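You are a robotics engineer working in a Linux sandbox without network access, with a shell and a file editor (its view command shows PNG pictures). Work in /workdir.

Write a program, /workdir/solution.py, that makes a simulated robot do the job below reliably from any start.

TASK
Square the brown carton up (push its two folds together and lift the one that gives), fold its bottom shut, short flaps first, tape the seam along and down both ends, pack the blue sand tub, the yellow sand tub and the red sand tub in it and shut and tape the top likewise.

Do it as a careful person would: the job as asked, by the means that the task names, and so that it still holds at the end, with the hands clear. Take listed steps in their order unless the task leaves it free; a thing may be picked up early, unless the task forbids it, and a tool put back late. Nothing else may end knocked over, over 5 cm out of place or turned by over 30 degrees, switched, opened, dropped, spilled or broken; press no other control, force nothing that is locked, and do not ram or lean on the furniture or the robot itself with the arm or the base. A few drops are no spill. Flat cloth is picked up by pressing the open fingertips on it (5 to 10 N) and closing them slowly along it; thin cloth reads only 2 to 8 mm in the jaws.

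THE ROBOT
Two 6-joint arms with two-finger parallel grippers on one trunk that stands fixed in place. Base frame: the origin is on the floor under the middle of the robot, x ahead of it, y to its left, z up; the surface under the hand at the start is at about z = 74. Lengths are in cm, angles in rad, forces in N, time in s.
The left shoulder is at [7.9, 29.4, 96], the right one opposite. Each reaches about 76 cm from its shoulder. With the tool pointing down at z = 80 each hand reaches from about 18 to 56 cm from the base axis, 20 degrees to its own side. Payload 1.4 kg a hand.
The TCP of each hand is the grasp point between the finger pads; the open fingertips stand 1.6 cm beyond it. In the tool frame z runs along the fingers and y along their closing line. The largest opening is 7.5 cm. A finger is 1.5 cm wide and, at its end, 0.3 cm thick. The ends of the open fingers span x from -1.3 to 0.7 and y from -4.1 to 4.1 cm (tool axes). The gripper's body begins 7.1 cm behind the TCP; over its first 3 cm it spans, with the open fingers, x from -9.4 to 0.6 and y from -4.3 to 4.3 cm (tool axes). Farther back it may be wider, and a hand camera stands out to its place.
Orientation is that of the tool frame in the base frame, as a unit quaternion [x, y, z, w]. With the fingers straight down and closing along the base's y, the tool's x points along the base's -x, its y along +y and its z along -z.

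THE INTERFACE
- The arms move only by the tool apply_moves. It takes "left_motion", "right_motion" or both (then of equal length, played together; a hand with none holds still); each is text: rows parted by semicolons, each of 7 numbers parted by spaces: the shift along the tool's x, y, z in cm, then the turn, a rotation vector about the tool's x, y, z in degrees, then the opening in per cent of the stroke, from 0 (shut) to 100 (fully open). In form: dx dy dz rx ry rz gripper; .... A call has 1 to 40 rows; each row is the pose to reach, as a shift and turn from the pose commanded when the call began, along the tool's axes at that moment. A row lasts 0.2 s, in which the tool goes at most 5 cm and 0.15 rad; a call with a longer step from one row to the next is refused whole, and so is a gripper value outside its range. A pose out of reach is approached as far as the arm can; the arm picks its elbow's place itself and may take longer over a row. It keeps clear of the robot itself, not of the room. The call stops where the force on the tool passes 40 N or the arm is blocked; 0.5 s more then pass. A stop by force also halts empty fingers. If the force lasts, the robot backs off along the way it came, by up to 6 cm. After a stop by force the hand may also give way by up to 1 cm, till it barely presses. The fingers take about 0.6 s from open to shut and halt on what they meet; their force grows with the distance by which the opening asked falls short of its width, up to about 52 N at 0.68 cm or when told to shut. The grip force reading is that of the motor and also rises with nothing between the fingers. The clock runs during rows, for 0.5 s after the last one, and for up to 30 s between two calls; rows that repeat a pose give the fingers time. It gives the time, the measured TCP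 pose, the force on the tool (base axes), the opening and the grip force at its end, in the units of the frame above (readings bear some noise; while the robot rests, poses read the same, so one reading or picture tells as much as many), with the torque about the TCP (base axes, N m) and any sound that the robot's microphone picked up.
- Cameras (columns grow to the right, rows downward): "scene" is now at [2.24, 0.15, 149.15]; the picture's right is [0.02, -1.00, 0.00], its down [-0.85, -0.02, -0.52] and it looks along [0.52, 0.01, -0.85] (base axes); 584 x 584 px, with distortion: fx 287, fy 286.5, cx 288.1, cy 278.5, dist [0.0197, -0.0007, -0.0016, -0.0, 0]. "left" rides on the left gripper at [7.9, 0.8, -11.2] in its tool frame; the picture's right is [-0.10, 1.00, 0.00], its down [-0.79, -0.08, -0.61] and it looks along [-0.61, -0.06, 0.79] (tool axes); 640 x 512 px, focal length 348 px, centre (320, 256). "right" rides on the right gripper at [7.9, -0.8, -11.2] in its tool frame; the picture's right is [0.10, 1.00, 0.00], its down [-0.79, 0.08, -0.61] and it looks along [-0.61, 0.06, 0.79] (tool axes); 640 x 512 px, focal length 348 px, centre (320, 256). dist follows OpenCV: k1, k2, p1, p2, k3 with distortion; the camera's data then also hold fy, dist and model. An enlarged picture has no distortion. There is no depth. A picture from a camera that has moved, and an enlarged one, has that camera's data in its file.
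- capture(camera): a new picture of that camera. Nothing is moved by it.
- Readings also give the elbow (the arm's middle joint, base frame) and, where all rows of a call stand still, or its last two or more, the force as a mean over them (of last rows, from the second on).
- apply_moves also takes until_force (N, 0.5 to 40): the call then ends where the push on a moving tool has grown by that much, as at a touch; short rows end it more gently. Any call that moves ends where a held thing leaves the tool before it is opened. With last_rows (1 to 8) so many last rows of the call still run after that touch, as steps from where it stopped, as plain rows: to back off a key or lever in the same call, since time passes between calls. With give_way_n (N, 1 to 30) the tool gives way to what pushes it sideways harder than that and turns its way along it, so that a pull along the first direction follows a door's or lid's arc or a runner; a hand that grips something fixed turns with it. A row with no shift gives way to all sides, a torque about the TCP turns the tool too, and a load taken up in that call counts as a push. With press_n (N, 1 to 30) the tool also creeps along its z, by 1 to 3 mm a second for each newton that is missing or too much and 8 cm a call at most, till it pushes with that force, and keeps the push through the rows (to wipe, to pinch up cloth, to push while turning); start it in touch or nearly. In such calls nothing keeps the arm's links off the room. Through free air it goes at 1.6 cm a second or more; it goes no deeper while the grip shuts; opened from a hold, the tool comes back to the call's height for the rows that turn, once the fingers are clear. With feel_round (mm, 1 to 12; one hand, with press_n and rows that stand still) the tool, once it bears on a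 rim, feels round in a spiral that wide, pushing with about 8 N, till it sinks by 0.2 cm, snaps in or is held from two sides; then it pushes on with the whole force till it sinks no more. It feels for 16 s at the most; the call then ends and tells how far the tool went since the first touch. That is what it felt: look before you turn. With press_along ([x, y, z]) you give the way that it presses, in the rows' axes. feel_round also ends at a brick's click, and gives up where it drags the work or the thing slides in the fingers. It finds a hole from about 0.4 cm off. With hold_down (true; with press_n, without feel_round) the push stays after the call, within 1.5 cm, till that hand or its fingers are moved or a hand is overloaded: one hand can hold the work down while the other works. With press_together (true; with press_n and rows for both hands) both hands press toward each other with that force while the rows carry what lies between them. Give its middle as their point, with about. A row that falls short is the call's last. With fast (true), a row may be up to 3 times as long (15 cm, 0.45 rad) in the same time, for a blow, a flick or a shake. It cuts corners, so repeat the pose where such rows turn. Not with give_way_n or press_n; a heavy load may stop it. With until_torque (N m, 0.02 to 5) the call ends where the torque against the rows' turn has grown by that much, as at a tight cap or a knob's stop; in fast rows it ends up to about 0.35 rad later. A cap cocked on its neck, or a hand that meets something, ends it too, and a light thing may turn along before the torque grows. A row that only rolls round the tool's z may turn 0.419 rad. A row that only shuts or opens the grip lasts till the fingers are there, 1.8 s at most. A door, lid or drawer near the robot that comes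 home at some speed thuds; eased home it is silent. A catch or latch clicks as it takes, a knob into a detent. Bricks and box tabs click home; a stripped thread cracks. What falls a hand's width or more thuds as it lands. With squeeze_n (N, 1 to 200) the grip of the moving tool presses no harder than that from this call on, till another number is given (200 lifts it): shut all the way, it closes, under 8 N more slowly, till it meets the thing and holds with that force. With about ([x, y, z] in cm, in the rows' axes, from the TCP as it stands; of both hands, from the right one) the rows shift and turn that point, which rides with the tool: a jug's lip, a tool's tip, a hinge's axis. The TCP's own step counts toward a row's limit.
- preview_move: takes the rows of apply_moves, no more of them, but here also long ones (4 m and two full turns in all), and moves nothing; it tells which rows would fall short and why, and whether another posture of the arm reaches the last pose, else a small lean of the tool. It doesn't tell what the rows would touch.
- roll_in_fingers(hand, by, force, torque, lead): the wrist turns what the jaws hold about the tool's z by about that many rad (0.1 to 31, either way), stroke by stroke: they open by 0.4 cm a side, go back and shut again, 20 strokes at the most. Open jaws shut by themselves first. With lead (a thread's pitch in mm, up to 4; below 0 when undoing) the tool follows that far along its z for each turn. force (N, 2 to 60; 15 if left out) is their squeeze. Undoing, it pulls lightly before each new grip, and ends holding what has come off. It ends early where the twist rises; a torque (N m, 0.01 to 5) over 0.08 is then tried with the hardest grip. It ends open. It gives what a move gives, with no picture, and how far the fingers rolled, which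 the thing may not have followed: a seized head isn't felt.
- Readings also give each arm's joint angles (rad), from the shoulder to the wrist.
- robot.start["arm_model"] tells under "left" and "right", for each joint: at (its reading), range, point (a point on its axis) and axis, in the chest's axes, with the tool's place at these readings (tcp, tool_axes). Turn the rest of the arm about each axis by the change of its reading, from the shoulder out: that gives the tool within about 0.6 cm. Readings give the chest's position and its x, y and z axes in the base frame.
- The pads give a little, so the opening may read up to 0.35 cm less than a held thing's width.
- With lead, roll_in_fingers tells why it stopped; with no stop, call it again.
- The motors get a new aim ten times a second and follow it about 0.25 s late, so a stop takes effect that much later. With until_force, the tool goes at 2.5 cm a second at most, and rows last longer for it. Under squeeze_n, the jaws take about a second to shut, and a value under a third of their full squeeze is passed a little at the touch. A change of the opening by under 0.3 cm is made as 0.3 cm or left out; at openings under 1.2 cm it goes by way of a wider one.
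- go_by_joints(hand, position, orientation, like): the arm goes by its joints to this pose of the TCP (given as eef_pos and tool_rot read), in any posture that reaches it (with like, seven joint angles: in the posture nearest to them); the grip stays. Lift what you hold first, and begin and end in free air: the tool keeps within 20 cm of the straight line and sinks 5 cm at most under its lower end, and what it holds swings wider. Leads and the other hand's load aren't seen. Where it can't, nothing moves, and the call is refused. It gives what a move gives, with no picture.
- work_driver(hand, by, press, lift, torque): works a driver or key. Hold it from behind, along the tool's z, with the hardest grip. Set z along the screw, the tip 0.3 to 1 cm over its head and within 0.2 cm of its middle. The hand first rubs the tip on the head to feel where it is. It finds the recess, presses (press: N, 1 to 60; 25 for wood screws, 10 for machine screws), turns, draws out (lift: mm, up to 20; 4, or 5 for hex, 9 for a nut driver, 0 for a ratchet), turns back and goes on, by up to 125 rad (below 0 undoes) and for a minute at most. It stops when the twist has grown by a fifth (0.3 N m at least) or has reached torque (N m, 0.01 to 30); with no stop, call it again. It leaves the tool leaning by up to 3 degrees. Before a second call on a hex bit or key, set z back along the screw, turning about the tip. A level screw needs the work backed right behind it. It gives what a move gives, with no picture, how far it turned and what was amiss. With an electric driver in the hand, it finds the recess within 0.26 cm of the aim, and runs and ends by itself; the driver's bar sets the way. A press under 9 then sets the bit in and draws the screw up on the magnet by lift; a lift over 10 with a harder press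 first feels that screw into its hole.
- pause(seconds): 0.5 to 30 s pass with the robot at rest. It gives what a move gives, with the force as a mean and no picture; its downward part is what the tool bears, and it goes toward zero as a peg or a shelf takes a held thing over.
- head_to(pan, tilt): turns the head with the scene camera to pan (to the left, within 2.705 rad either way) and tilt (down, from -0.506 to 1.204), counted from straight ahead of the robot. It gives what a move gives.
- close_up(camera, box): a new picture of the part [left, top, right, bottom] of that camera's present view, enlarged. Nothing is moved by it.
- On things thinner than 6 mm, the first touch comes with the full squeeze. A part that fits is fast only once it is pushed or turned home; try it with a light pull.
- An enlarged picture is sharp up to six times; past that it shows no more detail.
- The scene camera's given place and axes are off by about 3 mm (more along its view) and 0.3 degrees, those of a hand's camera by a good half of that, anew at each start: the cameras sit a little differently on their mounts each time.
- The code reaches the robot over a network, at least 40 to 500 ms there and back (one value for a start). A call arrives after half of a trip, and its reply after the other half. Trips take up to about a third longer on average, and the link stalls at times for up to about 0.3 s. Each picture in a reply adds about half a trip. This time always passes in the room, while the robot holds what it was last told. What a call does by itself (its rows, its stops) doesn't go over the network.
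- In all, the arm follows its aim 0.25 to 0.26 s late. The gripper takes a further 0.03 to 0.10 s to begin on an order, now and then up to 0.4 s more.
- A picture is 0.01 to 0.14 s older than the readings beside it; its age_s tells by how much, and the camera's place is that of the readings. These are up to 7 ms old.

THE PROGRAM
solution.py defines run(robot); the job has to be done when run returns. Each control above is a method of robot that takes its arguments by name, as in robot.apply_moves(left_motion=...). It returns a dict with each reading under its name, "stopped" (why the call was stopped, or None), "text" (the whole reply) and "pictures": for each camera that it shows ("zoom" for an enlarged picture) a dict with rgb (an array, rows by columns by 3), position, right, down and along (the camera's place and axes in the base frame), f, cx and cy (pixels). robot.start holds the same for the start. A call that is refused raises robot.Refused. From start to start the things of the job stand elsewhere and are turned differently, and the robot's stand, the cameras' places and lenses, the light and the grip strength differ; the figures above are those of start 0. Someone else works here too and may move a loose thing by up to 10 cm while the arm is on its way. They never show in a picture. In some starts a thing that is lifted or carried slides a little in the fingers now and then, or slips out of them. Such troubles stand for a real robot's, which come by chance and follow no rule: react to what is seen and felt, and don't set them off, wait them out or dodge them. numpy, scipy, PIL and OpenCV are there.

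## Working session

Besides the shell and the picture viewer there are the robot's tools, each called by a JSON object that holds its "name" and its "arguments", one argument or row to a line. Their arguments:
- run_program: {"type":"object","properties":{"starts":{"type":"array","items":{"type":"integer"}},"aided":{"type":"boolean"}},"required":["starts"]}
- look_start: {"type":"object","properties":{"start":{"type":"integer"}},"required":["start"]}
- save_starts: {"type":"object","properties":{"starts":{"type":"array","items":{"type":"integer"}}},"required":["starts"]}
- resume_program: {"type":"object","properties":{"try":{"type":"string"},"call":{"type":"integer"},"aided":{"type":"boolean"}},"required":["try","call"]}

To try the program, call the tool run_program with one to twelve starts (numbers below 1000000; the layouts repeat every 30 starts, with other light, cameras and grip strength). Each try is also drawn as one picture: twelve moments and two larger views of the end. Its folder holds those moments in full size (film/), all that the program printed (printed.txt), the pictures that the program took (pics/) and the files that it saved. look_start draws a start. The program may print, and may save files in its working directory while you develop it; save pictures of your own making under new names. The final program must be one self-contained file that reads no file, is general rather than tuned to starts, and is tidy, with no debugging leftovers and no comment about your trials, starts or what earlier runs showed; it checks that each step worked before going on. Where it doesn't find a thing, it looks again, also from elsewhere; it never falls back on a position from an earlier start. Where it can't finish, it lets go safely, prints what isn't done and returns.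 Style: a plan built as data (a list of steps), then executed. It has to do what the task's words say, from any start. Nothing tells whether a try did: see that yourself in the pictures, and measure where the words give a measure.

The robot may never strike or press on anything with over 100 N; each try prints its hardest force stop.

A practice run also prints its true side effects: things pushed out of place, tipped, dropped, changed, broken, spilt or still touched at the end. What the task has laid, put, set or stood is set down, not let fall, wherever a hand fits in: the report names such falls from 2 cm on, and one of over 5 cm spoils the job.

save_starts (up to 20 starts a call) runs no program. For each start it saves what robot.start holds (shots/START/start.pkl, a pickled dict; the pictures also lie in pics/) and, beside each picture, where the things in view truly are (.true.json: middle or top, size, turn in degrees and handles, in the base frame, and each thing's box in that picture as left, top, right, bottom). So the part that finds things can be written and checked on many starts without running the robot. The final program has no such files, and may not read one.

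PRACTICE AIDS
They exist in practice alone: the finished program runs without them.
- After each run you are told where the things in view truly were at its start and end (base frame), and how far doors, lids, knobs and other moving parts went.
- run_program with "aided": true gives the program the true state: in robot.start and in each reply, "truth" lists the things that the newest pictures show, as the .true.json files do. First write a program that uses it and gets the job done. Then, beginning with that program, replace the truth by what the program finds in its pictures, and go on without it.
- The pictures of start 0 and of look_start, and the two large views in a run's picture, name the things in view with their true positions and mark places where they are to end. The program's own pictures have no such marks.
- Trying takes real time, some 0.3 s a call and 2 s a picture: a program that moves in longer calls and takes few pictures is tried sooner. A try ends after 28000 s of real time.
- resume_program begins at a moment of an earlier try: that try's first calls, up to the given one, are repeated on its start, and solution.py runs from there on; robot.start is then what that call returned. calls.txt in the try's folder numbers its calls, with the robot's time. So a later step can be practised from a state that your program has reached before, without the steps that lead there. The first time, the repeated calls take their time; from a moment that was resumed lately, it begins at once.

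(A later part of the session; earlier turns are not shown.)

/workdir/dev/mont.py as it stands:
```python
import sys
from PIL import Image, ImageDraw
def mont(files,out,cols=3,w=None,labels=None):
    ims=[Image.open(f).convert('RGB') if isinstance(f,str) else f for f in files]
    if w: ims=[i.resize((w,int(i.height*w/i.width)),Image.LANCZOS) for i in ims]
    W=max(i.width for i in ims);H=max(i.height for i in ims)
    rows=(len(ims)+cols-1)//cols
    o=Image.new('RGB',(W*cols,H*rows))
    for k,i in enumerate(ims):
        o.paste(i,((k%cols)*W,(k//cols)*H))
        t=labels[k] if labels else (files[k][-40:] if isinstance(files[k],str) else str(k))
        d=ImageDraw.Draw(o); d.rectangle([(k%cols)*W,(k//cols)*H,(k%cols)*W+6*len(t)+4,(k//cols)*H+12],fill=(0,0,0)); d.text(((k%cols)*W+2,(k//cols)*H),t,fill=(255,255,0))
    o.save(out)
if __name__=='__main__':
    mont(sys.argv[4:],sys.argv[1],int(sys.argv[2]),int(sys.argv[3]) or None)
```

```bash
cd /workdir; cat src/f_plan.py src/t_truth.py src/z_dev.py; cat dev/cat.sh dev/mk.sh dev/lg.sh; ls runs | tail -8
```

```text
# ---------------------------------------------------------------- the plan

Step = namedtuple('Step', 'name action check details back', defaults=(None, (), 0))
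Step.__doc__ = 'Action and check take the job and the details; a step that fails is tried again from so many steps back.'
ATTEMPTS = 4


def closing(end):
    return [
        Step('spread the long %s flaps' % end, spread, is_spread),
        Step('fold the short %s flaps' % end, fold_short_flaps, short_flaps_are_folded, back=1),
        Step('fold the near %s flap' % end, fold_long_flap, long_flap_is_folded, (NEAR,)),
        Step('fold the far %s flap' % end, fold_long_flap, long_flap_is_folded, (FAR,)),
        Step('lay the gun ready for the %s' % end, move_gun, gun_lies_at, ('gun_rest',)),
        Step('turn the carton for taping its %s' % end, swivel, is_turned, ('taping',)),
        Step('tape the %s' % end, tape, is_taped, back=2),
    ]


PLAN = [
    Step('find the things', survey),
    *[Step('calibrate the %s arm' % hand, calibrate, None, (hand,)) for hand in HANDS],
    Step('slide the flat carton into reach', slide_flat, flat_is_in_place),
    Step('square the carton', square, is_square, back=1),
    Step('stand the carton bottom up', stand, is_standing, (BOTTOM_UP,)),
    *closing('bottom'),
    Step('turn the carton back', swivel, is_turned, ('bench',)),
    Step('lay the carton down', lay_down, is_laid_down, back=1),
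    Step('stand the carton upright', stand, is_standing, (UPRIGHT,)),
    closing('top')[0],
    *[Step('pack the %s tub' % colour, pack, is_packed, (colour,)) for colour in COLOURS],
    *closing('top')[1:],
    Step('put the gun back', move_gun, gun_lies_at, ('gun_home',)),
]


def back_off(job, arm):
    """Stop pushing, let go of any flap and draw the hand out of the work."""
    rig = job.rig
    rig.settle(arm)
    if arm.width < 1.2:
        arm.release()
    if norm(arm.at() - PARKING[arm.name].p) < 8:
        return
    grip = arm.grip if arm.put_back else max(arm.grip, 40 * (arm.width > 0.05) + arm.width / STROKE * 100)
    rig.move(**{arm.name: Way(grip=min(grip, 100))}, hold=2)
    fingers = arm.aim[1][:, 2]
    away = unit(0.3 * Z - fingers) if fingers[2] > -0.55 and not arm.put_back else Z
    for _ in range(8):
        rig.move(**{arm.name: Way(arm.goal() + 2.5 * away)}, step=1.3)
        if min(block.gap(arm.balls(arm.q)).min() for block in rig.blocks.values()) > 2:
            break


def recover(job):
    """Draw both hands back, set down what they hold and park them, as far as each of these can be done."""
    arms = job.rig.arms.values()
    moves = [partial(back_off, job, arm) for arm in arms]
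    moves += [move for arm in arms for move in (lambda arm=arm: arm.put_back and arm.put_back(), partial(park, job, arm.name))]
    for move in moves:
        try:
            move()
        except Trouble as trouble:
            print('While recovering:', trouble)
            log('   RECOVER', trouble)  #DEV


def attempt(job, step):
    """Do a step and check it. A step that was cut short may have had its effect all the same."""
    done = True
    try:
        step.action(job, *step.details)
    except Trouble as trouble:
        print('Trouble with "%s": %s.' % (step.name, trouble))
        dev_trouble(trouble)  #DEV
        recover(job)
        done = False
    try:
        return step.check(job, *step.details) if step.check else done
    except Trouble as trouble:
        print('Cannot check "%s": %s.' % (step.name, trouble))
        dev_trouble(trouble)  #DEV
        return False


def run(robot):
    job = Job(robot)
    failures = [0] * len(PLAN)
    k = 0
    k = resume(job)  #DEV
    while k < len(PLAN):
        log('==', k, PLAN[k].name)  #DEV
        if attempt(job, PLAN[k]):
            if mark(job, k): return  #DEV
            k += 1
            continue
        failures[k] += 1
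        log('FAILED', k, PLAN[k].name)  #DEV
        if DEV_ONCE and sum(failures) >= DEV_ONCE: return  #DEV
        if failures[k] == ATTEMPTS:
            recover(job)
            print('Not done: %s.' % '; '.join(step.name for step in PLAN[k:]))
            return
        k -= PLAN[k].back
    print('The carton is packed and taped.')


def carton_parts(x, now):
    R = Rotation.from_rotvec(x[3:6]).as_matrix(); u, w, m = R[:, 0], R[:, 1], R[:, 2]
    d, e = cos(x[6]) * u + sin(x[6]) * m, -sin(x[6]) * u + cos(x[6]) * m
    out = {}
    for name, c, inward, h, ax in (('front', -7.5 * d, m, 5.05, u), ('back', 7.5 * d, -m, 5.05, u), ('left', -11 * u, -e, 4.7, d), ('right', 11 * u, e, 4.7, d)):
        c = x[:3] + c - 0.175 * inward
        out['brown carton' + ('' if name == 'front' else ' %s wall' % name)] = (c, None if name == 'front' else w)
        for end, k in (('top', 1), ('bottom', -1)):
            n = 'brown carton %s %s flap' % (name, end); f = now.get(n, 0)
            out[n] = (c + k * (h + 3.75 * cos(f)) * w + 3.75 * sin(f) * inward, ax)
    return out


def carton_fit(quiet=False):
    T = {k: t for k, t in DEV.get('fresh', {}).items() if 'brown carton' in k and 'inside' not in k and 'centre' in t}
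    if DEV.get('dry') or len(T) < 3: return
    now = {k: t['now'] for k, t in T.items() if 'now' in t}
    def res(x):
        P = carton_parts(x, now); r = [0.003 * (x[6] - 90)]
        for k, t in T.items():
            r += list(P[k][0] - t['centre'])
            if 'axis' in t: r += list(10 * np.cross(P[k][1], t['axis']))
            if k.endswith('wall'): r.append(0.3 * (x[6] - (180 - t['now'] if 'back' in k else t['now'])))
        return r
    c0 = np.mean([t['centre'] for t in T.values()], 0)
    fit = min((least_squares(res, np.r_[c0, rotvec(turn(Z, yaw) @ turn(X, p)), 60]) for p in (0, -90, 180, 90) for yaw in (-90,)), key=lambda f: f.cost)
    x = fit.x; R = Rotation.from_rotvec(x[3:6]).as_matrix()
    s = R[:, 0] * np.sign(R[1, 0])
    if not quiet:
        log('   CARTON', f1(x[:3]), 'yaw %.0f roll %.0f' % (heading(s), math.degrees(math.asin(s[2]))), 'pitch %.0f' % math.degrees(math.atan2(R[:, 1] @ toward(heading(s) - 90), R[2, 1])), 'a %.0f' % x[6])
    return x[:3], heading(s), x[6]


def dev_carton(view, evidence, stance, values, fits):
    t = carton_fit(True)
    err = '' if t is None else 'err %s yaw %.1f skew %.0f' % (f1((carton_axes(stance, *values[:4])[0] - t[0])), values[2] - t[1], t[2])
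    log('   BOX', stance, f1(values), 'misfit', ' '.join('%.2f' % f[1] for f in fits), err)
    dev_overlay('box', view, evidence, carton_shape(stance, values))
    angles()


def dev_overlay(name, view, evidence, parts):
    im = view.rgb.copy(); im[evidence == 0] //= 2
    for P in parts: cv2.polylines(im, [cv2.convexHull(np.round(view.pixel(P) * 16).astype(np.int32))], True, (0, 255, 0), 1, cv2.LINE_AA, 4)
    cv2.imwrite('%s_%04d.jpg' % (name, DEV['time']), im[..., ::-1])


def dev_seen(name, p, yaw=None):
    t = DEV.get('fresh', {}).get(name)
    log('   SEEN', name, f1(p[:2]), '' if t is None else 'err ' + f1(np.array(p[:2]) - t['centre'][:2]) + ('' if yaw is None else ' %.1f' % (yaw - t['yaw'])))


def gun_truth(job, seam):
    t = DEV.get('fresh', {}).get('red tape gun')
    if t and not DEV.get('dry'):
        p, R = seam.arm.fk(seam.arm.q)
        c = p + R @ ((vec(-3.8, -0.95, 0) - job.grasp.place) @ job.grasp.axes)
        e = vec(*t['centre']) - c
        log('   GUN true-model s %.1f n %.1f z %.1f' % (e @ seam.s, e @ seam.n, e[2]), t.get('yaw'), t.get('tilt'))


STOP, DEV_ONCE = None, 0
#!/bin/bash
cd /workdir; cat src/a_base.py src/dev.py src/b_things.py src/c_*.py src/d_carton.py src/e_*.py src/f_plan.py src/t_truth.py src/z_dev.py "$@" > solution.py 2>/dev/null; python3 -m py_compile solution.py
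#!/bin/bash
# usage: [R=018:mark] [N=lines] dev/mk.sh extra files...   (dev build + dry run)
cd /workdir; cat src/a_base.py src/dev.py src/b_things.py src/c_*.py src/d_carton.py src/e_*.py src/f_plan.py src/t_truth.py src/z_dev.py "$@" > solution.py 2>/dev/null
if [ -n "$R" ]; then python3 - "$R" <<'P'
import sys,glob,pickle
t,m=sys.argv[1].split(':')
d=sorted(glob.glob('runs/%s*'%t))[0]
tm,st=pickle.load(open('%s/state_%s.pkl'%(d,m),'rb'))
calls=[l.split() for l in open(d+'/calls.txt') if l.split() and l.split()[0].isdigit()]
c=[int(l[0]) for l in calls if float(l[1])<=tm+0.051][-1]
open('solution.py','a').write('\nRESUME = %r\nRESUME_AT = %r\n'%(st,m))
print('resume try',d[5:],'call',c)
P
fi
python3 -m py_compile solution.py
./py dev/dry.py 2>&1 | cut -c1-400 | tail -${N:-2}
#!/bin/bash
# compact log of a run: dev/lg.sh 069[_start5] [from-step] [to-step]
cd /workdir; f=$(ls -d runs/$1*|head -1)/log.txt
awk -v a=${2:-0} -v b=${3:-99} '/^==/{n=$2} n>=a&&n<=b' $f | grep -v '^   F \|^MARK\|(22.0 42.0 97.0)\|(20.0 -50.0 97.0)' | sed 's/\([ =]\)-0\.0\b/\10/g; s/\([ (]\)-\?0\.0\([ )]\)/\10\2/g' | awk '/^   BOX/{b=$0; if(last=="B"){skip=1;next}} /^   ANG/{if(skip){skip=0;next}} /^==/{print;last="B";next} {last="";print}' | cut -c1-${W:-220}
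069_start28
070_start28
071_start28
072_start28
073_start2
073_start23
073_start5
073_start6
```

```bash
cd /workdir; for s in 2 23; do echo "#### $s"; dev/lg.sh 073_start$s 8 12 | grep -v '^t[0-9]* [lr] ([^F]*w[0-9.]* $' | head -70; done
```

```text
#### 2
== 8 fold the near bottom flap
   CONFIRM (0 0 0.1 -0.2) misfit 0.04 gain 0.00
t392 l (45.0 -11.9 92.3) e(0.3 0 0.3) F(0 0.0 -5.0)lag(-0.7 0.3 -3.4) w0.2 
   ANG Bbf=-6 Btf=0 Bw=91 fbf=81 ftf=1 lbf=89 ltf=0 lw=89 rbf=90 rtf=-0 rw=89 [40.0, -21.9, 86.7] -82.0 90
   BOX bottom up (47.6 -20.5 98.5 87.7 44.0 -8.0 88.0 88.0) misfit 0.03 err (-0.2 0.4 0) yaw 0.3 skew 88
   ANG Bbf=-6 Btf=0 Bw=92 fbf=47 ftf=1 lbf=88 ltf=0 lw=88 rbf=90 rtf=-0 rw=88 [40.1, -21.8, 86.6] -82.0 90
== 9 fold the far bottom flap
   CONFIRM (0 0 0.1 -0.1) misfit 0.04 gain 0.00
t426 l (49.0 -10.7 92.2) e(-0.3 -0.2 0.2) F(0 0.0 -5.0)lag(-0.6 1.0 -6.2) w0.2 
   ANG Bbf=82 Btf=4 Bw=92 fbf=46 ftf=-0 lbf=89 ltf=0 lw=88 rbf=90 rtf=-0 rw=88 [40.8, -21.6, 86.6] -84.0 90
   BOX bottom up (48.1 -20.7 96.7 87.8 44.0 48.0 88.0 88.0) misfit 0.04 err (-0.2 0.4 0) yaw 0.3 skew 88
   ANG Bbf=48 Btf=2 Bw=92 fbf=46 ftf=0 lbf=88 ltf=0 lw=88 rbf=90 rtf=-0 rw=88 [40.6, -21.7, 86.6] -83.0 90
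== 10 lay the gun ready for the bottom
   GUN 70.0 -51.9 yaw -1.9 misfit 0.08
   SEEN red tape gun (66.1 -52.7) 
   share 1 tilt 31 0.2
   HAND gun 2.0 -0.49999999999999983
   GUN 53.8 -44.4 yaw 53.4 misfit 0.45
   SEEN red tape gun (52.3 -48.0) err (0 0.2) 1.4
   GUN 53.8 -44.4 yaw 53.6 misfit 0.45
   SEEN red tape gun (52.3 -48.0) err (0 0.2) 1.6
== 11 turn the carton for taping its bottom
   CONFIRM (0 0.0 0.1 -0.1) misfit 0.05 gain 0.00
t481 l (43.8 -9.6 87.6) e(0.1 0 1.0) F(0.6 -5.0 0)lag(-0.3 -1.9 0.7) w0.0 r (46.5 -32.6 87.6) e(0.4 -0.6 0.2) F(-0.6 5.0 0)lag(-1.5 3.1 -0.1) w0.0 
   WALLS [11.6 12.2]
t482 l (43.8 -9.6 87.6) e(0.1 0 1.0) F(0.6 -5.0 0)lag(-0.3 -1.9 0.7) w0.0 r (46.6 -33.2 87.6) e(0.2 0 0.2) F(-0.6 5.0 0)lag(-1.3 2.5 -0.2) w0.0 
t485 l (40.9 -13.7 87.6) e(0.1 -0.5 1.2) F(3.3 -3.8 0)lag(1.4 -1.1 1.7) w0.0 r (56.4 -31.7 87.6) e(0.3 -0.5 0.2) F(-3.3 3.8 0)lag(-1.8 2.5 -0.3) w0.0 
   CARTON (51.1 -21.1 86.6) yaw 134 roll -0 pitch 180 a 88
   BOX bottom up (50.8 -20.7 134.7 90.8 44.0 48.0 88.0 88.0) misfit 0.04 err (-0.3 0.5 0) yaw 0.5 skew 88
   ANG Bbf=48 Btf=1 Bw=92 fbf=46 ftf=0 lbf=88 ltf=0 lw=88 rbf=90 rtf=-0 rw=88 [45.4, -26.3, 86.6] -46.0 90
t487 l (41.3 -13.1 87.6) e(-0.5 -0.9 1.2) F(3.0 -4.0 0)lag(1.8 -0.8 1.6) w0.0 r (55.7 -32.0 87.6) e(0.5 -0.2 0) F(-3.0 4.0 0)lag(-2.0 2.5 -0.1) w0.0 
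   CARTON (50.8 -21.0 86.6) yaw 134 roll 0 pitch -180 a 88
   BOX bottom up (50.5 -20.5 134.2 87.6 44.0 48.0 88.0 88.0) misfit 0.05 err (-0.3 0.4 0) yaw 0.5 skew 88
   ANG Bbf=48 Btf=1 Bw=92 fbf=46 ftf=0 lbf=88 ltf=0 lw=88 rbf=90 rtf=-0 rw=88 [45.0, -25.9, 86.6] -46.0 90
== 12 tape the bottom
   GUN 53.8 -44.4 yaw 53.4 misfit 0.43
   SEEN red tape gun (52.3 -48.0) err (0 0.2) 1.4
   HAND gun 1.8 -0.17777777777777753
   CONFIRM (0 0.0 -0.1 0.1) misfit 0.08 gain 0.00
t524 l (47.4 -17.3 92.3) e(0.9 -1.1 2.7) F(0 0.0 -13.0)lag(-5.6 6.6 -13.4) w3.0 stopped in row 11 (left hand): the arm was blocked (hand on something outside); the commanded pose is now the measured one
TROUBLE a move was stopped: stopped in row 11 (left hand): the arm was blocked (hand on something outside); the commanded pose is now the measured one [('tape', 1972), ('hold_flaps', 1875), ('move', 318), ('play', 394)]
   ANG Bbf=69 Btf=1 Bw=93 fbf=69 ftf=1 lbf=89 ltf=0 lw=87 rbf=90 rtf=-0 rw=87 [44.8, -26.2, 86.6] -46.0 90
t539 r (49.6 -54.3 81.6) e(1.7 0.8 3.4) w0.0 stopped in row 3 (right hand): the held thing left the tool; the commanded pose is now the measured one
   RECOVER a move was stopped: stopped in row 3 (right hand): the held thing left the tool; the commanded pose is now the measured one
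   BOX bottom up (50.2 -20.6 134.7 88.1 44.0 48.0 88.0 88.0) misfit 0.07 err (-0.2 0.4 0) yaw 0.7 skew 87
   ANG Bbf=50 Btf=1 Bw=93 fbf=50 ftf=1 lbf=89 ltf=0 lw=87 rbf=90 rtf=-0 rw=87 [44.7, -26.1, 86.6] -46.0 90
   COVER [-87.  -8.  -6.  -0.]
   COVER [-3. -1. -1.  2.]
   BOX bottom up (50.3 -20.7 134.8 88.6 48.0 48.0 88.0 88.0) misfit 0.07 err (-0.2 0.3 0) yaw 0.7 skew 87
   ANG Bbf=50 Btf=1 Bw=93 fbf=50 ftf=1 lbf=89 ltf=0 lw=87 rbf=90 rtf=-0 rw=87 [44.7, -26.1, 86.6] -46.0 90
FAILED 12 tape the bottom
== 10 lay the gun ready for the bottom
   GUN 55.1 -45.5 yaw 55.3 misfit 0.38
   SEEN red tape gun (53.7 -49.2) err (0 0.3) 1.3
   GUN 55.1 -45.5 yaw 55.1 misfit 0.38
   SEEN red tape gun (53.7 -49.2) err (0 0.3) 1.1
== 11 turn the carton for taping its bottom
== 12 tape the bottom
   GUN 55.1 -45.5 yaw 55.3 misfit 0.38
   SEEN red tape gun (53.7 -49.2) err (0 0.3) 1.3
   HAND gun 2.0 -0.09999999999999973
   CONFIRM (0 0.0 0 -0.1) misfit 0.11 gain 0.00
t573 l (47.1 -17.4 92.3) e(0.4 0 2.3) F(0 0.0 -13.0)lag(-5.1 5.5 -12.9) w3.0 stopped in row 11 (left hand): the arm was blocked (hand on something outside); the commanded pose is now the measured one
TROUBLE a move was stopped: stopped in row 11 (left hand): the arm was blocked (hand on something outside); the commanded pose is now the measured one [('tape', 1972), ('hold_flaps', 1875), ('move', 318), ('play', 394)]
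   ANG Bbf=72 Btf=1 Bw=93 fbf=72 ftf=1 lbf=89 ltf=0 lw=87 rbf=90 rtf=-0 rw=87 [44.8, -26.2, 86.6] -46.0 90
   BOX bottom up (50.2 -20.5 134.9 87.1 48.0 48.0 88.0 88.0) misfit 0.05 err (-0.2 0.4 0) yaw 0.8 skew 87
   ANG Bbf=51 Btf=1 Bw=93 fbf=51 ftf=1 lbf=89 ltf=0 lw=87 rbf=90 rtf=-0 rw=87 [44.7, -26.0, 86.6] -46.0 90
   COVER [-73.  -9.  -6.  -1.]
   COVER [-3. -3. -2.  2.]
   BOX bottom up (50.2 -20.5 134.9 87.2 48.0 48.0 88.0 88.0) misfit 0.04 err (-0.2 0.4 0) yaw 0.8 skew 87
#### 23
== 8 fold the near bottom flap
   CONFIRM (0 0 -0.2 0.3) misfit 0.03 gain 0.00
t398 l (41.8 -14.2 92.3) e(0.4 -0.1 0.1) F(0 0.0 -5.0)lag(-0.7 0.3 -3.0) w0.3 
   ANG Bbf=-5 Btf=-0 Bw=91 fbf=81 ftf=1 lbf=89 ltf=0 lw=89 rbf=91 rtf=-0 rw=89 [37.3, -23.6, 86.8] -86.0 90
   BOX bottom up (44.0 -23.0 94.4 88.7 44.0 -4.0 88.0 88.0) misfit 0.03 err (-0.9 0.2 0) yaw 0.3 skew 89
   ANG Bbf=-5 Btf=0 Bw=91 fbf=47 ftf=2 lbf=88 ltf=0 lw=89 rbf=91 rtf=-0 rw=89 [37.2, -23.6, 86.6] -86.0 90
== 9 fold the far bottom flap
   CONFIRM (0 0 0.1 -0.1) misfit 0.04 gain 0.00
t433 l (46.1 -13.3 92.2) e(0 0 0.2) F(0 0.0 -5.0)lag(-0.8 0.8 -6.1) w0.3 
   ANG Bbf=81 Btf=4 Bw=92 fbf=46 ftf=0 lbf=89 ltf=0 lw=88 rbf=91 rtf=-0 rw=89 [37.8, -23.5, 86.6] -87.0 90
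   BOX bottom up (44.3 -23.2 94.0 87.9 48.0 48.0 88.0 88.0) misfit 0.03 err (-1.1 0.2 0) yaw 0.5 skew 88
   ANG Bbf=47 Btf=2 Bw=92 fbf=46 ftf=0 lbf=88 ltf=0 lw=88 rbf=91 rtf=-0 rw=89 [37.8, -23.6, 86.6] -86.0 90
== 10 lay the gun ready for the bottom
   GUN 53.1 -66.3 yaw -6.9 misfit 0.13
   SEEN red tape gun (49.2 -66.8) err (-1.2 0.1) 1.1
   share 1 tilt 25 0.19660814152782002
   HAND gun 2.0 -0.49999999999999983
   GUN 52.8 -47.9 yaw 50.1 misfit 0.08
   SEEN red tape gun (51.1 -51.4) err (-1.1 0.1) 1.1
   GUN 52.8 -47.9 yaw 50.1 misfit 0.08
   SEEN red tape gun (51.1 -51.4) err (-1.1 0.1) 1.1
== 11 turn the carton for taping its bottom
   CONFIRM (0 0 0 0.1) misfit 0.05 gain 0.00
t490 l (40.6 -11.9 87.6) e(0.2 0.1 0.5) F(0.3 -5.0 0)lag(-0.4 -1.9 1.2) w0.0 r (42.2 -34.9 87.6) e(0.2 -0.5 0.2) F(-0.3 5.0 0)lag(-1.2 2.9 -0.1) w0.0 
   WALLS [11.6 12. ]
t491 l (40.6 -11.8 87.6) e(0.2 0 0.5) F(0.3 -5.0 0)lag(-0.4 -1.8 1.2) w0.0 r (42.2 -35.4 87.6) e(-0.1 0 0.1) F(-0.3 5.0 0)lag(-1.0 2.5 -0.1) w0.0 
t494 l (38.1 -17.2 87.6) e(0 -0.2 0.6) F(3.3 -3.8 0)lag(1.5 -1.3 2.2) w0.0 r (53.6 -35.1 87.6) e(0 -0.1 0.1) F(-3.3 3.8 0)lag(-1.4 2.1 -0.1) w0.0 
   CARTON (49.1 -24.1 86.6) yaw 134 roll -0 pitch -180 a 88
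   BOX bottom up (47.6 -23.7 133.8 91.2 48.0 48.0 88.0 88.0) misfit 0.04 err (-1.4 0.4 0) yaw 0 skew 88
   ANG Bbf=47 Btf=1 Bw=92 fbf=46 ftf=0 lbf=88 ltf=0 lw=88 rbf=91 rtf=-0 rw=88 [43.3, -29.2, 86.6] -46.0 90
t496 l (38.5 -16.7 87.6) e(-0.3 -0.5 0.6) F(3.1 -3.9 0)lag(1.6 -1.0 2.2) w0.0 r (53.1 -35.3 87.6) e(0.2 0 -0.1) F(-3.1 3.9 0)lag(-1.7 2.1 0.2) w0.0 
   CARTON (49.0 -23.9 86.6) yaw 134 roll -0 pitch -180 a 88
   BOX bottom up (47.8 -23.8 133.8 88.1 48.0 48.0 88.0 88.0) misfit 0.05 err (-1.1 0.2 0) yaw 0 skew 88
   ANG Bbf=47 Btf=1 Bw=92 fbf=46 ftf=0 lbf=88 ltf=0 lw=88 rbf=91 rtf=-0 rw=88 [43.2, -29.1, 86.6] -46.0 90
== 12 tape the bottom
   GUN 52.8 -48.0 yaw 49.8 misfit 0.05
   SEEN red tape gun (51.1 -51.5) err (-1.1 0) 0.8
   HAND gun 1.8 0.022222222222222438
   CONFIRM (0 0.0 0 0) misfit 0.05 gain 0.00
t535 l (44.7 -20.5 92.3) e(1.1 -1.1 2.5) F(0 0.0 -13.0)lag(-5.4 6.6 -13.4) w3.0 stopped in row 11 (left hand): the arm was blocked (hand on something outside); the commanded pose is now the measured one
TROUBLE a move was stopped: stopped in row 11 (left hand): the arm was blocked (hand on something outside); the commanded pose is now the measured one [('tape', 1972), ('hold_flaps', 1875), ('move', 318), ('play', 394)]
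   ANG Bbf=71 Btf=2 Bw=92 fbf=68 ftf=0 lbf=89 ltf=0 lw=88 rbf=91 rtf=-0 rw=88 [43.2, -29.1, 86.6] -46.0 90
   BOX bottom up (47.7 -23.8 133.9 87.9 48.0 48.0 88.0 88.0) misfit 0.05 err (-1.1 0.1 0) yaw 0.1 skew 88
   ANG Bbf=50 Btf=1 Bw=92 fbf=49 ftf=0 lbf=88 ltf=0 lw=88 rbf=91 rtf=-0 rw=88 [43.1, -29.0, 86.6] -46.0 90
   COVER [-90. -15. -10.  -1.]
   COVER [-2. -1. -0.  1.]
   BOX bottom up (47.7 -23.8 133.9 88.0 48.0 48.0 88.0 88.0) misfit 0.05 err (-1.2 0.1 0) yaw 0.1 skew 88
   ANG Bbf=50 Btf=1 Bw=92 fbf=49 ftf=0 lbf=88 ltf=0 lw=88 rbf=91 rtf=-0 rw=88 [43.1, -29.0, 86.6] -46.0 90
FAILED 12 tape the bottom
== 10 lay the gun ready for the bottom
   GUN 53.1 -47.7 yaw 50.6 misfit 0.05
   SEEN red tape gun (51.4 -51.2) err (-1.1 0.1) 0.6
   GUN 53.1 -47.7 yaw 50.6 misfit 0.05
   SEEN red tape gun (51.4 -51.2) err (-1.1 0.1) 0.6
== 11 turn the carton for taping its bottom
== 12 tape the bottom
   GUN 53.0 -47.7 yaw 50.8 misfit 0.05
   SEEN red tape gun (51.4 -51.2) err (-1.1 0.1) 0.8
   HAND gun 1.8 0.022222222222222438
   CONFIRM (0 0.0 0.1 0.3) misfit 0.09 gain 0.00
t593 l (44.5 -20.5 92.3) e(0.1 -0.1 2.2) F(0 0.0 -13.0)lag(-4.4 5.6 -13.0) w3.0 stopped in row 11 (left hand): the arm was blocked (hand on something outside); the commanded pose is now the measured one
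TROUBLE a move was stopped: stopped in row 11 (left hand): the arm was blocked (hand on something outside); the commanded pose is now the measured one [('tape', 1972), ('hold_flaps', 1875), ('move', 318), ('play', 394)]
   ANG Bbf=73 Btf=1 Bw=92 fbf=71 ftf=1 lbf=89 ltf=0 lw=88 rbf=91 rtf=-0 rw=88 [43.1, -29.1, 86.6] -46.0 90
UNREACHABLE right [ 47.2 -57.9  87. ] [-0.71  1.34  0.3   1.54  1.4   1.54] -0.083
   RECOVER the right hand cannot reach its place
   BOX bottom up (47.6 -23.8 134.0 86.9 48.0 48.0 88.0 88.0) misfit 0.05 err (-1.1 0.2 0) yaw 0.1 skew 88
   ANG Bbf=51 Btf=1 Bw=92 fbf=51 ftf=1 lbf=89 ltf=0 lw=88 rbf=91 rtf=-0 rw=88 [43.0, -29.1, 86.6] -46.0 90
   COVER [-87. -16.  -8.   0.]
   COVER [-2. -1. -1.  1.]
   BOX bottom up (47.6 -23.8 134.1 87.7 52.0 48.0 88.0 88.0) misfit 0.05 err (-1.1 0.2 0) yaw 0.2 skew 88
```

```bash
cd /workdir; dev/lg.sh 073_start6 12 12 | grep -v '^t[0-9]* [lr] ([^F]*w[0-9.]* $' | head -90; ls runs/073_start6/ | head -80
```

```text
== 12 tape the bottom
   GUN 53.7 -44.9 yaw 52.2 misfit 0.18
   SEEN red tape gun (52.1 -48.4) err (1.4 -0.4) 0.2
   HAND gun 2.2 0.4000000000000003
   CONFIRM (-0.1 0 0.2 -0.5) misfit 0.06 gain 0.00
t539 l (44.7 -17.4 92.3) e(-0.7 0.5 -0.2) F(0 0.0 -13.0)lag(-3.7 4.9 -9.6) w3.0 
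   ANG Bbf=90 Btf=0 Bw=92 fbf=90 ftf=1 lbf=90 ltf=1 lw=88 rbf=90 rtf=-0 rw=88 [40.7, -26.1, 86.6] -46.0 90
   BOX bottom up (47.5 -20.8 134.1 88.0 90.0 90.0 90.0 90.0) misfit 0.04 err (1.1 0.1 0) yaw 0.4 skew 89
   ANG Bbf=90 Btf=0 Bw=92 fbf=90 ftf=1 lbf=90 ltf=1 lw=88 rbf=90 rtf=-0 rw=88 [40.7, -26.1, 86.6] -46.0 90
   ROLLER (-4.1 0 0.3) misfit 0.10
   GUN true-model s 0.7 n -0.9 z -0.3 55.0 95
t550 (-3.0 -5.0) -> s -2.93 z -4.51 n 0.28 
t551 (-1.8 -5.0 0 2.5) -> s -1.34 z -4.35 n 0.26 
t552 (-1.3 -5.0 0 3.8) -> s -1.13 z -4.38 n 0.23 rip
t554 (-1.1 -2.0 0 3.8) -> s -1.10 z -1.51 n 0.07 rip
t554 (-1.1 -1.5 0 3.8) -> s -1.09 z -0.93 n 0.05 
t555 (-1.1 -1.1 0 3.8) -> s -1.09 z -0.61 n 0.03 
t556 (-1.1 -0.7 0 3.8) -> s -0.47 z 0.41 n 0.27 rip
t557 (-1.1 -0.3 0 3.8) -> s 3.97 z 1.03 n -0.04 
t559 (4.0 0.5 0 0.0 6.0) -> s 5.16 z 0.89 n 0.03 rip
t560 (7.4 0.9 0 0.5 6.0) -> s 7.41 z 0.92 n -0.08 rip
t568 l (47.6 -12.1 92.7) e(-0.2 0 -0.8) F(0 0.0 -12.0)lag(-2.1 2.7 -7.9) w0.0 
   ANG Bbf=90 Btf=0 Bw=92 fbf=90 ftf=1 lbf=90 ltf=1 lw=88 rbf=90 rtf=-0 rw=88 [40.7, -26.1, 86.6] -46.0 90
t570 (11.6 0.9 -18.3 0.3 6.0) -> s 12.04 z 0.91 n -0.33 rip
t572 (15.7 0.9 -36.7 0.3 6.0) -> s 15.74 z 0.83 n -0.25 rip
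t573 (19.8 0.8 -55.0 0.3 6.0) -> s 19.89 z 0.66 n 0.07 rip
   ANG Bbf=90 Btf=0 Bw=92 fbf=90 ftf=1 lbf=90 ltf=1 lw=88 rbf=90 rtf=-0 rw=88 [40.7, -26.1, 86.6] -46.0 90
   GUN true-model s 1.1 n -0.8 z 0.1 -46.0 89
t574 (20.3 0.7 -55.0 0 4.5) -> s 20.29 z 0.72 n -0.10 
t575 (20.8 0.7 -55.0 0 4.5) -> s 20.68 z 0.71 n -0.22 
t576 (21.3 0.7 -55.0 0 4.5) -> s 21.05 z 0.74 n -0.16 
t577 (21.8 0.7 -55.0 0 4.5) -> s 21.71 z 0.76 n -0.18 
t578 (22.3 0.7 -55.0 0 4.5) -> s 22.17 z 0.69 n -0.09 rip
t579 (22.8 0.7 -55.0 0 4.5) -> s 23.80 z -0.89 n -0.04 
t580 (23.8 -1.3 -55.0 -2.5 0) -> s 23.23 z -0.31 n -0.15 
t581 (23.2 -1.3 -55.0 -3.8 0) -> s 21.51 z 0.74 n -0.74 
t583 (21.5 -5.2 -55.0 -3.8) -> s 17.08 z 0.46 n -2.06 
   ANG Bbf=90 Btf=0 Bw=92 fbf=90 ftf=1 lbf=90 ltf=1 lw=88 rbf=90 rtf=-0 rw=88 [40.7, -26.1, 86.6] -46.0 90
   GUN true-model s 1.3 n -0.7 z 0.2 -51.0 89
t584 (21.5 -5.2 -46.0 -3.8) -> s 15.91 z 0.54 n -1.65 
t585 (21.5 -5.2 -41.0 -3.8) -> s 15.45 z 0.66 n -1.04 snap, rip
t586 (23.0 -5.2 -46.0) -> s 20.60 z 0.59 n 1.60 rip
t597 (24.5 2.7 -46.0) -> s 24.25 z 3.20 n 0.17 rip
t605 r (52.6 -52.0 101.5) e(-0.1 0.3 0.7) w2.2  heard: snap
   BOX bottom up (47.6 -20.9 133.8 88.4 90.0 90.0 90.0 90.0) misfit 0.04 err (1.1 0.2 0) yaw 0 skew 88
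   ANG Bbf=90 Btf=0 Bw=92 fbf=90 ftf=1 lbf=90 ltf=1 lw=88 rbf=90 rtf=-0 rw=88 [40.8, -26.2, 86.6] -46.0 90
   COVER [69. 71. 73. 77.]
   COVER [-6. -3. -3. -0.]
FAILED 12 tape the bottom
== 12 tape the bottom
   GUN 53.0 -44.7 yaw 53.5 misfit 0.23
   SEEN red tape gun (51.5 -48.3) err (1.3 -0.4) 0.5
   HAND gun 1.8 0.22222222222222252
   CONFIRM (0 0.0 0.1 -0.2) misfit 0.07 gain 0.00
t645 l (44.5 -17.6 92.3) e(-1.2 0.9 -0.2) F(0 0.0 -13.0)lag(-3.1 4.5 -9.6) w3.0 
   ANG Bbf=90 Btf=1 Bw=92 fbf=90 ftf=0 lbf=90 ltf=1 lw=88 rbf=90 rtf=-0 rw=88 [41.0, -26.0, 86.6] -46.0 90
   BOX bottom up (47.7 -20.8 134.1 87.7 90.0 90.0 90.0 90.0) misfit 0.05 err (1.0 0.1 0) yaw 0.3 skew 88
   ANG Bbf=90 Btf=1 Bw=92 fbf=90 ftf=0 lbf=90 ltf=1 lw=88 rbf=90 rtf=-0 rw=88 [41.0, -26.0, 86.6] -46.0 90
   ROLLER (-0.8 -0.2 0.1) misfit 0.13
   GUN true-model s 0.7 n -0.8 z -0.4 77.0 91
t658 (-3.0 -5.0) -> s -2.98 z -4.39 n 0.20 
t659 (-1.8 -5.0 0 2.5) -> s -1.38 z -4.35 n 0.25 
t660 (-1.4 -5.0 0 3.8) -> s -1.22 z -4.45 n 0.20 rip
t662 (-1.2 -2.0 0 3.8) -> s -1.13 z -1.49 n -0.00 rip
t662 (-1.2 -1.5 0 3.8) -> s -1.13 z -0.93 n -0.00 
t663 (-1.2 -1.1 0 3.8) -> s -1.17 z -0.50 n -0.04 
t664 (-1.2 -0.7 0 3.8) -> s -0.83 z 0.20 n 0.01 
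t665 (-1.2 -0.3 0 3.8) -> s -0.25 z 0.89 n 0.28 rip
t667 (0.8 0.5 0 0.0 6.0) -> s 0.03 z 1.08 n 0.36 
t669 (7.3 1.1 0 0.5 6.0) -> s 7.54 z 1.01 n -0.10 rip
t675 l (47.6 -11.8 91.7) e(0.2 -0.5 0.9) w0.0  heard: rip
t677 l (47.8 -12.3 92.6) e(0 0.1 -0.7) F(0 0.0 -12.0)lag(-2.3 2.7 -8.0) w0.0 
   ANG Bbf=90 Btf=1 Bw=92 fbf=90 ftf=0 lbf=90 ltf=1 lw=88 rbf=90 rtf=-0 rw=88 [41.1, -26.1, 86.6] -46.0 90
t678 (11.7 1.0 -18.3 0.3 6.0) -> s 11.99 z 0.97 n -0.21 rip
t680 (15.7 1.0 -36.7 0.3 6.0) -> s 15.92 z 0.91 n -0.25 rip
t682 (19.7 0.9 -55.0 0.3 6.0) -> s 19.91 z 0.70 n 0.07 rip
   ANG Bbf=90 Btf=1 Bw=92 fbf=90 ftf=0 lbf=90 ltf=1 lw=88 rbf=90 rtf=-0 rw=88 [41.1, -26.1, 86.6] -46.0 90
   GUN true-model s 1.0 n -0.8 z 0.2 -46.0 89
t683 (20.2 0.7 -55.0 0 4.5) -> s 20.16 z 0.76 n -0.03 
t684 (20.7 0.7 -55.0 0 4.5) -> s 20.58 z 0.79 n -0.10 rip
t684 (21.2 0.7 -55.0 0 4.5) -> s 20.95 z 0.77 n -0.14 
t685 (21.7 0.7 -55.0 0 4.5) -> s 21.53 z 0.78 n -0.15 
t686 (22.2 0.7 -55.0 0 4.5) -> s 22.13 z 0.78 n -0.16 
t687 (22.7 0.7 -55.0 0 4.5) -> s 23.80 z -0.85 n -0.27 
t688 (23.8 -1.3 -55.0 -2.5 0) -> s 23.39 z -0.45 n -0.18 
t689 (23.4 -1.3 -55.0 -3.8 0) -> s 22.26 z 0.60 n -0.37 rip
t691 (22.3 -5.2 -55.0 -3.8) -> s 18.01 z 0.50 n -1.83 
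   ANG Bbf=90 Btf=1 Bw=92 fbf=90 ftf=0 lbf=90 ltf=1 lw=88 rbf=90 rtf=-0 rw=88 [41.2, -26.1, 86.6] -46.0 90
   GUN true-model s 1.1 n -0.7 z 0.2 -50.0 90
t692 (22.3 -5.2 -46.0 -3.8) -> s 16.96 z 0.66 n -1.45 
box_0012.jpg
box_0063.jpg
box_0140.jpg
box_0162.jpg
box_0197.jpg
box_0259.jpg
box_0284.jpg
box_0326.jpg
box_0385.jpg
box_0421.jpg
box_0456.jpg
box_0482.jpg
box_0500.jpg
box_0515.jpg
box_0539.jpg
box_0618.jpg
box_0645.jpg
box_0727.jpg
box_0753.jpg
box_0834.jpg
cal_left.pkl
cal_right.pkl
calls.txt
film
film.png
gun_0012.jpg
gun_0456.jpg
gun_0482.jpg
gun_0515.jpg
gun_0618.jpg
gun_0727.jpg
log.txt
pics
printed.txt
roller_0548.jpg
roller_0656.jpg
roller_0763.jpg
solution.py
state_0.pkl
state_1.pkl
state_10.pkl
state_11.pkl
state_2.pkl
state_3.pkl
state_4.pkl
state_5.pkl
state_6.pkl
state_7.pkl
state_8.pkl
state_9.pkl
```

```bash
cd /workdir; for s in 5 6 2 23; do echo "### $s"; awk '/^==/{n=$2} n==3' runs/073_start$s/log.txt | grep -v '^MARK\|ANG\|(22.0 42.0 97.0)\|(20.0 -50.0 97.0)' | cut -c1-200 | head -24; done; cat runs/073_start2/printed.txt | tail -12; dev/lg.sh 072 25 25 | grep '^t[0-9]* (' | tail -14; dev/lg.sh 069 12 12 | grep '^t[0-9]* (' | tail -12
```

```text
### 5
== 3 slide the flat carton into reach
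   BOX flat (43.2 -5.9 89.8 3.5 0.0 0.0 0.0 0.0) misfit 0.02 err (0.2 0.7 0.2) yaw -0.1 skew 2
t176 l (41.2 1.1 78.9) e(0.1 -0.2 0.3) w0.0 
t182 r (41.1 -19.9 79.2) e(-0.0 -0.2 0.3) w0.0 
   CONFIRM (-0.0 -0.1 -0.1 0.2) misfit 0.03 gain 0.00
t185 l (41.2 1.1 74.9) e(0.3 -0.5 0.4) F(0.0 0.0 -7.0)lag(-3.3 3.1 -4.1) w0.0 r (41.1 -19.9 75.2) e(-0.2 0.0 0.3) F(0.0 0.0 -7.0)lag(-2.3 -0.8 -2.0) w0.0 
   F l miss (-0.8 -0.0 -0.4) extra (0.0 0.0 0.0) r miss (1.8 0.4 -0.2) extra (0.0 0.0 0.0)
   F l miss (-0.0 -0.2 -0.4) extra (-0.6 -0.0 0.0) r miss (3.4 0.5 -0.1) extra (1.4 0.3 0.0)
   F l miss (-0.0 0.1 -0.3) extra (-0.7 -0.2 0.0) r miss (5.0 0.7 0.0) extra (3.0 0.5 0.0)
   F l miss (0.1 -0.1 -0.4) extra (-0.7 -0.1 0.0) r miss (0.6 0.1 -0.2) extra (3.0 0.5 0.0)
   F l miss (0.2 0.1 -0.4) extra (-0.6 -0.2 0.0) r miss (1.9 0.3 -0.1) extra (3.0 0.5 0.0)
   F l miss (-0.1 -0.0 -0.3) extra (-0.5 -0.1 0.0) r miss (1.9 0.3 -0.1) extra (3.0 0.5 0.0)
t194 l (50.1 1.9 79.2) e(-0.1 -0.2 -0.2) w0.0 r (48.1 -19.4 79.4) e(-0.3 0.1 -0.3) w0.0 
   BOX flat (45.8 -4.9 106.2 4.4 0.0 0.0 0.0 0.0) misfit 0.02 
FAILED 3 slide the flat carton into reach
== 3 slide the flat carton into reach
   BOX flat (45.9 -4.9 106.1 3.7 0.0 0.0 0.0 0.0) misfit 0.02 
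t213 l (42.0 1.3 78.9) e(0.2 -0.2 0.2) w0.0 
t219 r (47.9 -18.9 79.2) e(0.2 -0.2 0.4) w0.0 
   CONFIRM (-0.1 -0.1 -0.0 0.5) misfit 0.02 gain 0.00
t222 l (42.0 1.3 74.9) e(0.3 -0.2 0.4) F(0.0 0.0 -7.0)lag(-3.4 2.8 -4.2) w0.0 r (47.9 -18.9 75.2) e(0.1 -0.0 0.4) F(0.0 0.0 -7.0)lag(-2.8 -0.7 -2.5) w0.0 
   F l miss (-0.6 -0.2 -0.4) extra (0.0 0.0 0.0) r miss (0.2 0.2 -0.4) extra (0.0 0.0 0.0)
   F l miss (-0.2 0.1 -0.4) extra (-0.5 -0.1 0.0) r miss (0.6 0.1 -0.3) extra (0.2 0.1 0.0)
   F l miss (-0.0 -0.2 -0.3) extra (-0.7 -0.0 0.0) r miss (1.0 0.1 -0.3) extra (0.7 0.2 0.0)
### 6
== 3 slide the flat carton into reach
   BOX flat (47.8 -20.1 118.2 6.0 0.0 0.0 0.0 0.0) misfit 0.03 err (1.0 0.3 0.5) yaw -0.3 skew 2
t170 l (42.8 -14.8 78.9) e(0.1 -0.3 0.7) w0.0 
t174 r (52.7 -33.3 79.2) e(0.1 0.1 0.4) w0.0 
   CONFIRM (-0.2 -0.1 0.6 0.7) misfit 0.03 gain 0.01
t177 l (42.8 -14.8 74.9) e(0.0 -0.2 0.4) F(0.0 0.0 -7.0)lag(-2.9 3.8 -5.3) w0.0 r (52.7 -33.3 75.2) e(0.1 0.0 0.3) F(0.0 0.0 -7.0)lag(-2.9 0.2 -2.7) w0.0 
   F l miss (0.9 0.6 -0.4) extra (0.0 0.0 0.0) r miss (-0.2 0.1 -0.3) extra (0.0 0.0 0.0)
   F l miss (0.3 0.3 -0.3) extra (0.7 0.5 0.0) r miss (-0.2 0.1 -0.3) extra (-0.2 0.1 0.0)
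   F l miss (0.0 0.2 -0.3) extra (0.9 0.8 0.0) r miss (-0.1 -0.1 -0.3) extra (-0.3 0.1 0.0)
   F l miss (-0.1 -0.0 -0.3) extra (1.0 0.9 0.0) r miss (0.0 -0.3 -0.3) extra (-0.4 0.0 0.0)
   F l miss (0.2 0.2 -0.3) extra (0.9 0.9 0.0) r miss (-0.0 -0.1 -0.3) extra (-0.4 -0.2 0.0)
   F l miss (0.1 0.1 -0.3) extra (1.0 1.0 0.0) r miss (0.0 -0.1 -0.3) extra (-0.4 -0.3 0.0)
t186 l (51.1 -12.1 79.2) e(0.4 -0.4 0.1) w0.0 r (51.2 -32.9 79.6) e(0.2 0.1 0.2) w0.0 
   BOX flat (53.0 -19.5 91.0 4.4 0.0 0.0 0.0 0.0) misfit 0.03 err (1.4 0.2 0.3) yaw -0.1 skew 2
### 2
== 3 slide the flat carton into reach
   BOX flat (51.5 -17.8 97.9 2.8 0.0 0.0 0.0 0.0) misfit 0.02 err (-0.0 0.4 0.1) yaw 0.4 skew 2
t167 l (48.6 -11.1 78.9) e(-0.2 -0.2 0.7) w0.0 
t171 r (51.5 -31.9 79.3) e(0.1 -0.1 0.1) w0.0 
   CONFIRM (-0.1 -0.0 -0.1 0.7) misfit 0.03 gain 0.00
t174 l (48.6 -11.1 74.9) e(-0.3 -0.0 0.4) F(0.0 0.0 -7.0)lag(-3.0 3.3 -5.6) w0.0 r (51.5 -31.9 75.2) e(0.1 -0.0 0.3) F(0.0 0.0 -7.0)lag(-3.0 0.2 -2.6) w0.0 
   F l miss (1.2 0.2 -0.4) extra (0.0 0.0 0.0) r miss (0.5 0.1 -0.3) extra (0.0 0.0 0.0)
   F l miss (0.5 0.3 -0.3) extra (1.0 0.2 0.0) r miss (0.4 0.3 -0.2) extra (0.4 0.1 0.0)
   F l miss (0.2 0.2 -0.3) extra (1.4 0.4 0.0) r miss (0.3 0.3 -0.3) extra (0.7 0.3 0.0)
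   F l miss (-0.0 0.2 -0.3) extra (1.5 0.6 0.0) r miss (0.1 0.2 -0.3) extra (0.9 0.6 0.0)
   F l miss (-0.0 0.1 -0.3) extra (1.5 0.7 0.0) r miss (0.1 0.1 -0.2) extra (1.0 0.7 0.0)
   F l miss (-0.0 0.1 -0.3) extra (1.5 0.8 0.0) r miss (0.0 0.1 -0.2) extra (1.0 0.8 0.0)
t182 l (54.7 -10.0 79.2) e(0.1 0.0 0.3) w0.0 r (54.7 -31.1 79.5) e(0.1 0.0 -0.1) w0.0 
   BOX flat (56.7 -17.4 89.3 2.4 0.0 0.0 0.0 0.0) misfit 0.02 err (0.1 0.4 0.0) yaw 0.6 skew 2
### 23
== 3 slide the flat carton into reach
   BOX flat (40.4 -25.7 95.1 2.3 0.0 0.0 0.0 0.0) misfit 0.02 err (-1.0 0.1 -0.0) yaw -0.0 skew 2
t173 l (37.8 -18.9 78.9) e(-0.2 0.1 0.5) w0.0 
t176 r (39.7 -39.8 79.2) e(0.0 -0.1 0.4) w0.0 
   CONFIRM (-0.1 -0.0 -0.0 0.6) misfit 0.03 gain 0.00
t179 l (37.8 -18.9 74.9) e(-0.2 0.1 0.4) F(0.0 0.0 -7.0)lag(-2.4 3.7 -5.5) w0.0 r (39.7 -39.8 75.2) e(-0.0 -0.1 0.3) F(0.0 0.0 -7.0)lag(-2.6 0.8 -1.9) w0.0 
   F l miss (0.8 0.2 -0.3) extra (0.0 0.0 0.0) r miss (0.9 0.4 -0.3) extra (0.0 0.0 0.0)
   F l miss (0.2 0.2 -0.3) extra (0.6 0.1 0.0) r miss (0.4 0.4 -0.3) extra (0.7 0.3 0.0)
   F l miss (-0.1 0.0 -0.3) extra (0.7 0.3 0.0) r miss (-0.1 0.2 -0.3) extra (1.1 0.7 0.0)
   F l miss (-0.0 -0.0 -0.2) extra (0.7 0.3 0.0) r miss (-0.2 0.2 -0.3) extra (1.0 0.9 0.0)
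   F l miss (-0.1 -0.0 -0.2) extra (0.7 0.3 0.0) r miss (0.1 0.1 -0.3) extra (0.8 1.0 0.0)
   F l miss (-0.1 -0.0 -0.2) extra (0.6 0.3 0.0) r miss (0.0 0.1 -0.3) extra (0.9 1.1 0.0)
t188 l (50.1 -15.5 79.1) e(0.0 -0.1 -0.0) w0.0 r (50.0 -36.6 79.5) e(-0.2 -0.2 -0.1) w0.0 
   BOX flat (51.7 -22.9 89.4 2.1 0.0 0.0 0.0 0.0) misfit 0.02 err (-0.9 0.1 -0.0) yaw 0.1 skew 2
Trouble with "tape the bottom": a move was stopped: stopped in row 11 (left hand): the arm was blocked (hand on something outside); the commanded pose is now the measured one.
While recovering: a move was stopped: stopped in row 3 (right hand): the held thing left the tool; the commanded pose is now the measured one
Trouble with "tape the bottom": a move was stopped: stopped in row 11 (left hand): the arm was blocked (hand on something outside); the commanded pose is now the measured one.
Trouble with "tape the bottom": a move was stopped: stopped in row 11 (left hand): the arm was blocked (hand on something outside); the commanded pose is now the measured one.
t1273 (20.0 0.5 -55.0 0 4.5) -> s 19.74 z 0.56 n -0.02 
t1274 (20.5 0.5 -55.0 0 4.5) -> s 20.00 z 0.57 n -0.03 
t1275 (21.0 0.5 -55.0 0 4.5) -> s 20.34 z 0.55 n -0.03 rip
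t1276 (21.5 0.5 -55.0 0 4.5) -> s 20.98 z 0.58 n -0.10 
t1277 (22.0 0.5 -55.0 0 4.5) -> s 21.51 z 0.58 n -0.08 
t1278 (22.5 0.5 -55.0 0 4.5) -> s 22.49 z 0.28 n 0.06 
t1279 (23.0 0.5 -55.0 0 4.5) -> s 23.96 z -1.80 n -0.39 
t1281 (24.0 -1.8 -55.0 -2.5 0) -> s 23.16 z -1.41 n -0.26 
t1282 (23.2 -1.8 -55.0 -3.8 0) -> s 23.00 z -1.51 n 0.01 rip
t1284 (23.0 -5.4 -55.0 -3.8) -> s 23.10 z -4.93 n 0.22 rip
t1285 (23.0 -5.4 -46.0 -3.8) -> s 23.05 z -5.16 n 0.38 
t1286 (23.0 -5.4 -41.0 -3.8) -> s 23.06 z -5.04 n 0.24 snap
t1288 (24.5 -5.4 -46.0) -> s 24.50 z -5.44 n 0.19 
t1299 (26.0 2.5 -46.0) -> s 25.64 z 2.55 n 0.03 
```

```bash
cd /workdir; ls runs/073_start2/gun_*; ./py dev/mont.py tmp/m.png 3 500 $(ls runs/073_start2/gun_* | head -3)
```

```text
runs/073_start2/gun_0010.jpg
runs/073_start2/gun_0443.jpg
runs/073_start2/gun_0467.jpg
runs/073_start2/gun_0499.jpg
runs/073_start2/gun_0545.jpg
runs/073_start2/gun_0599.jpg
```

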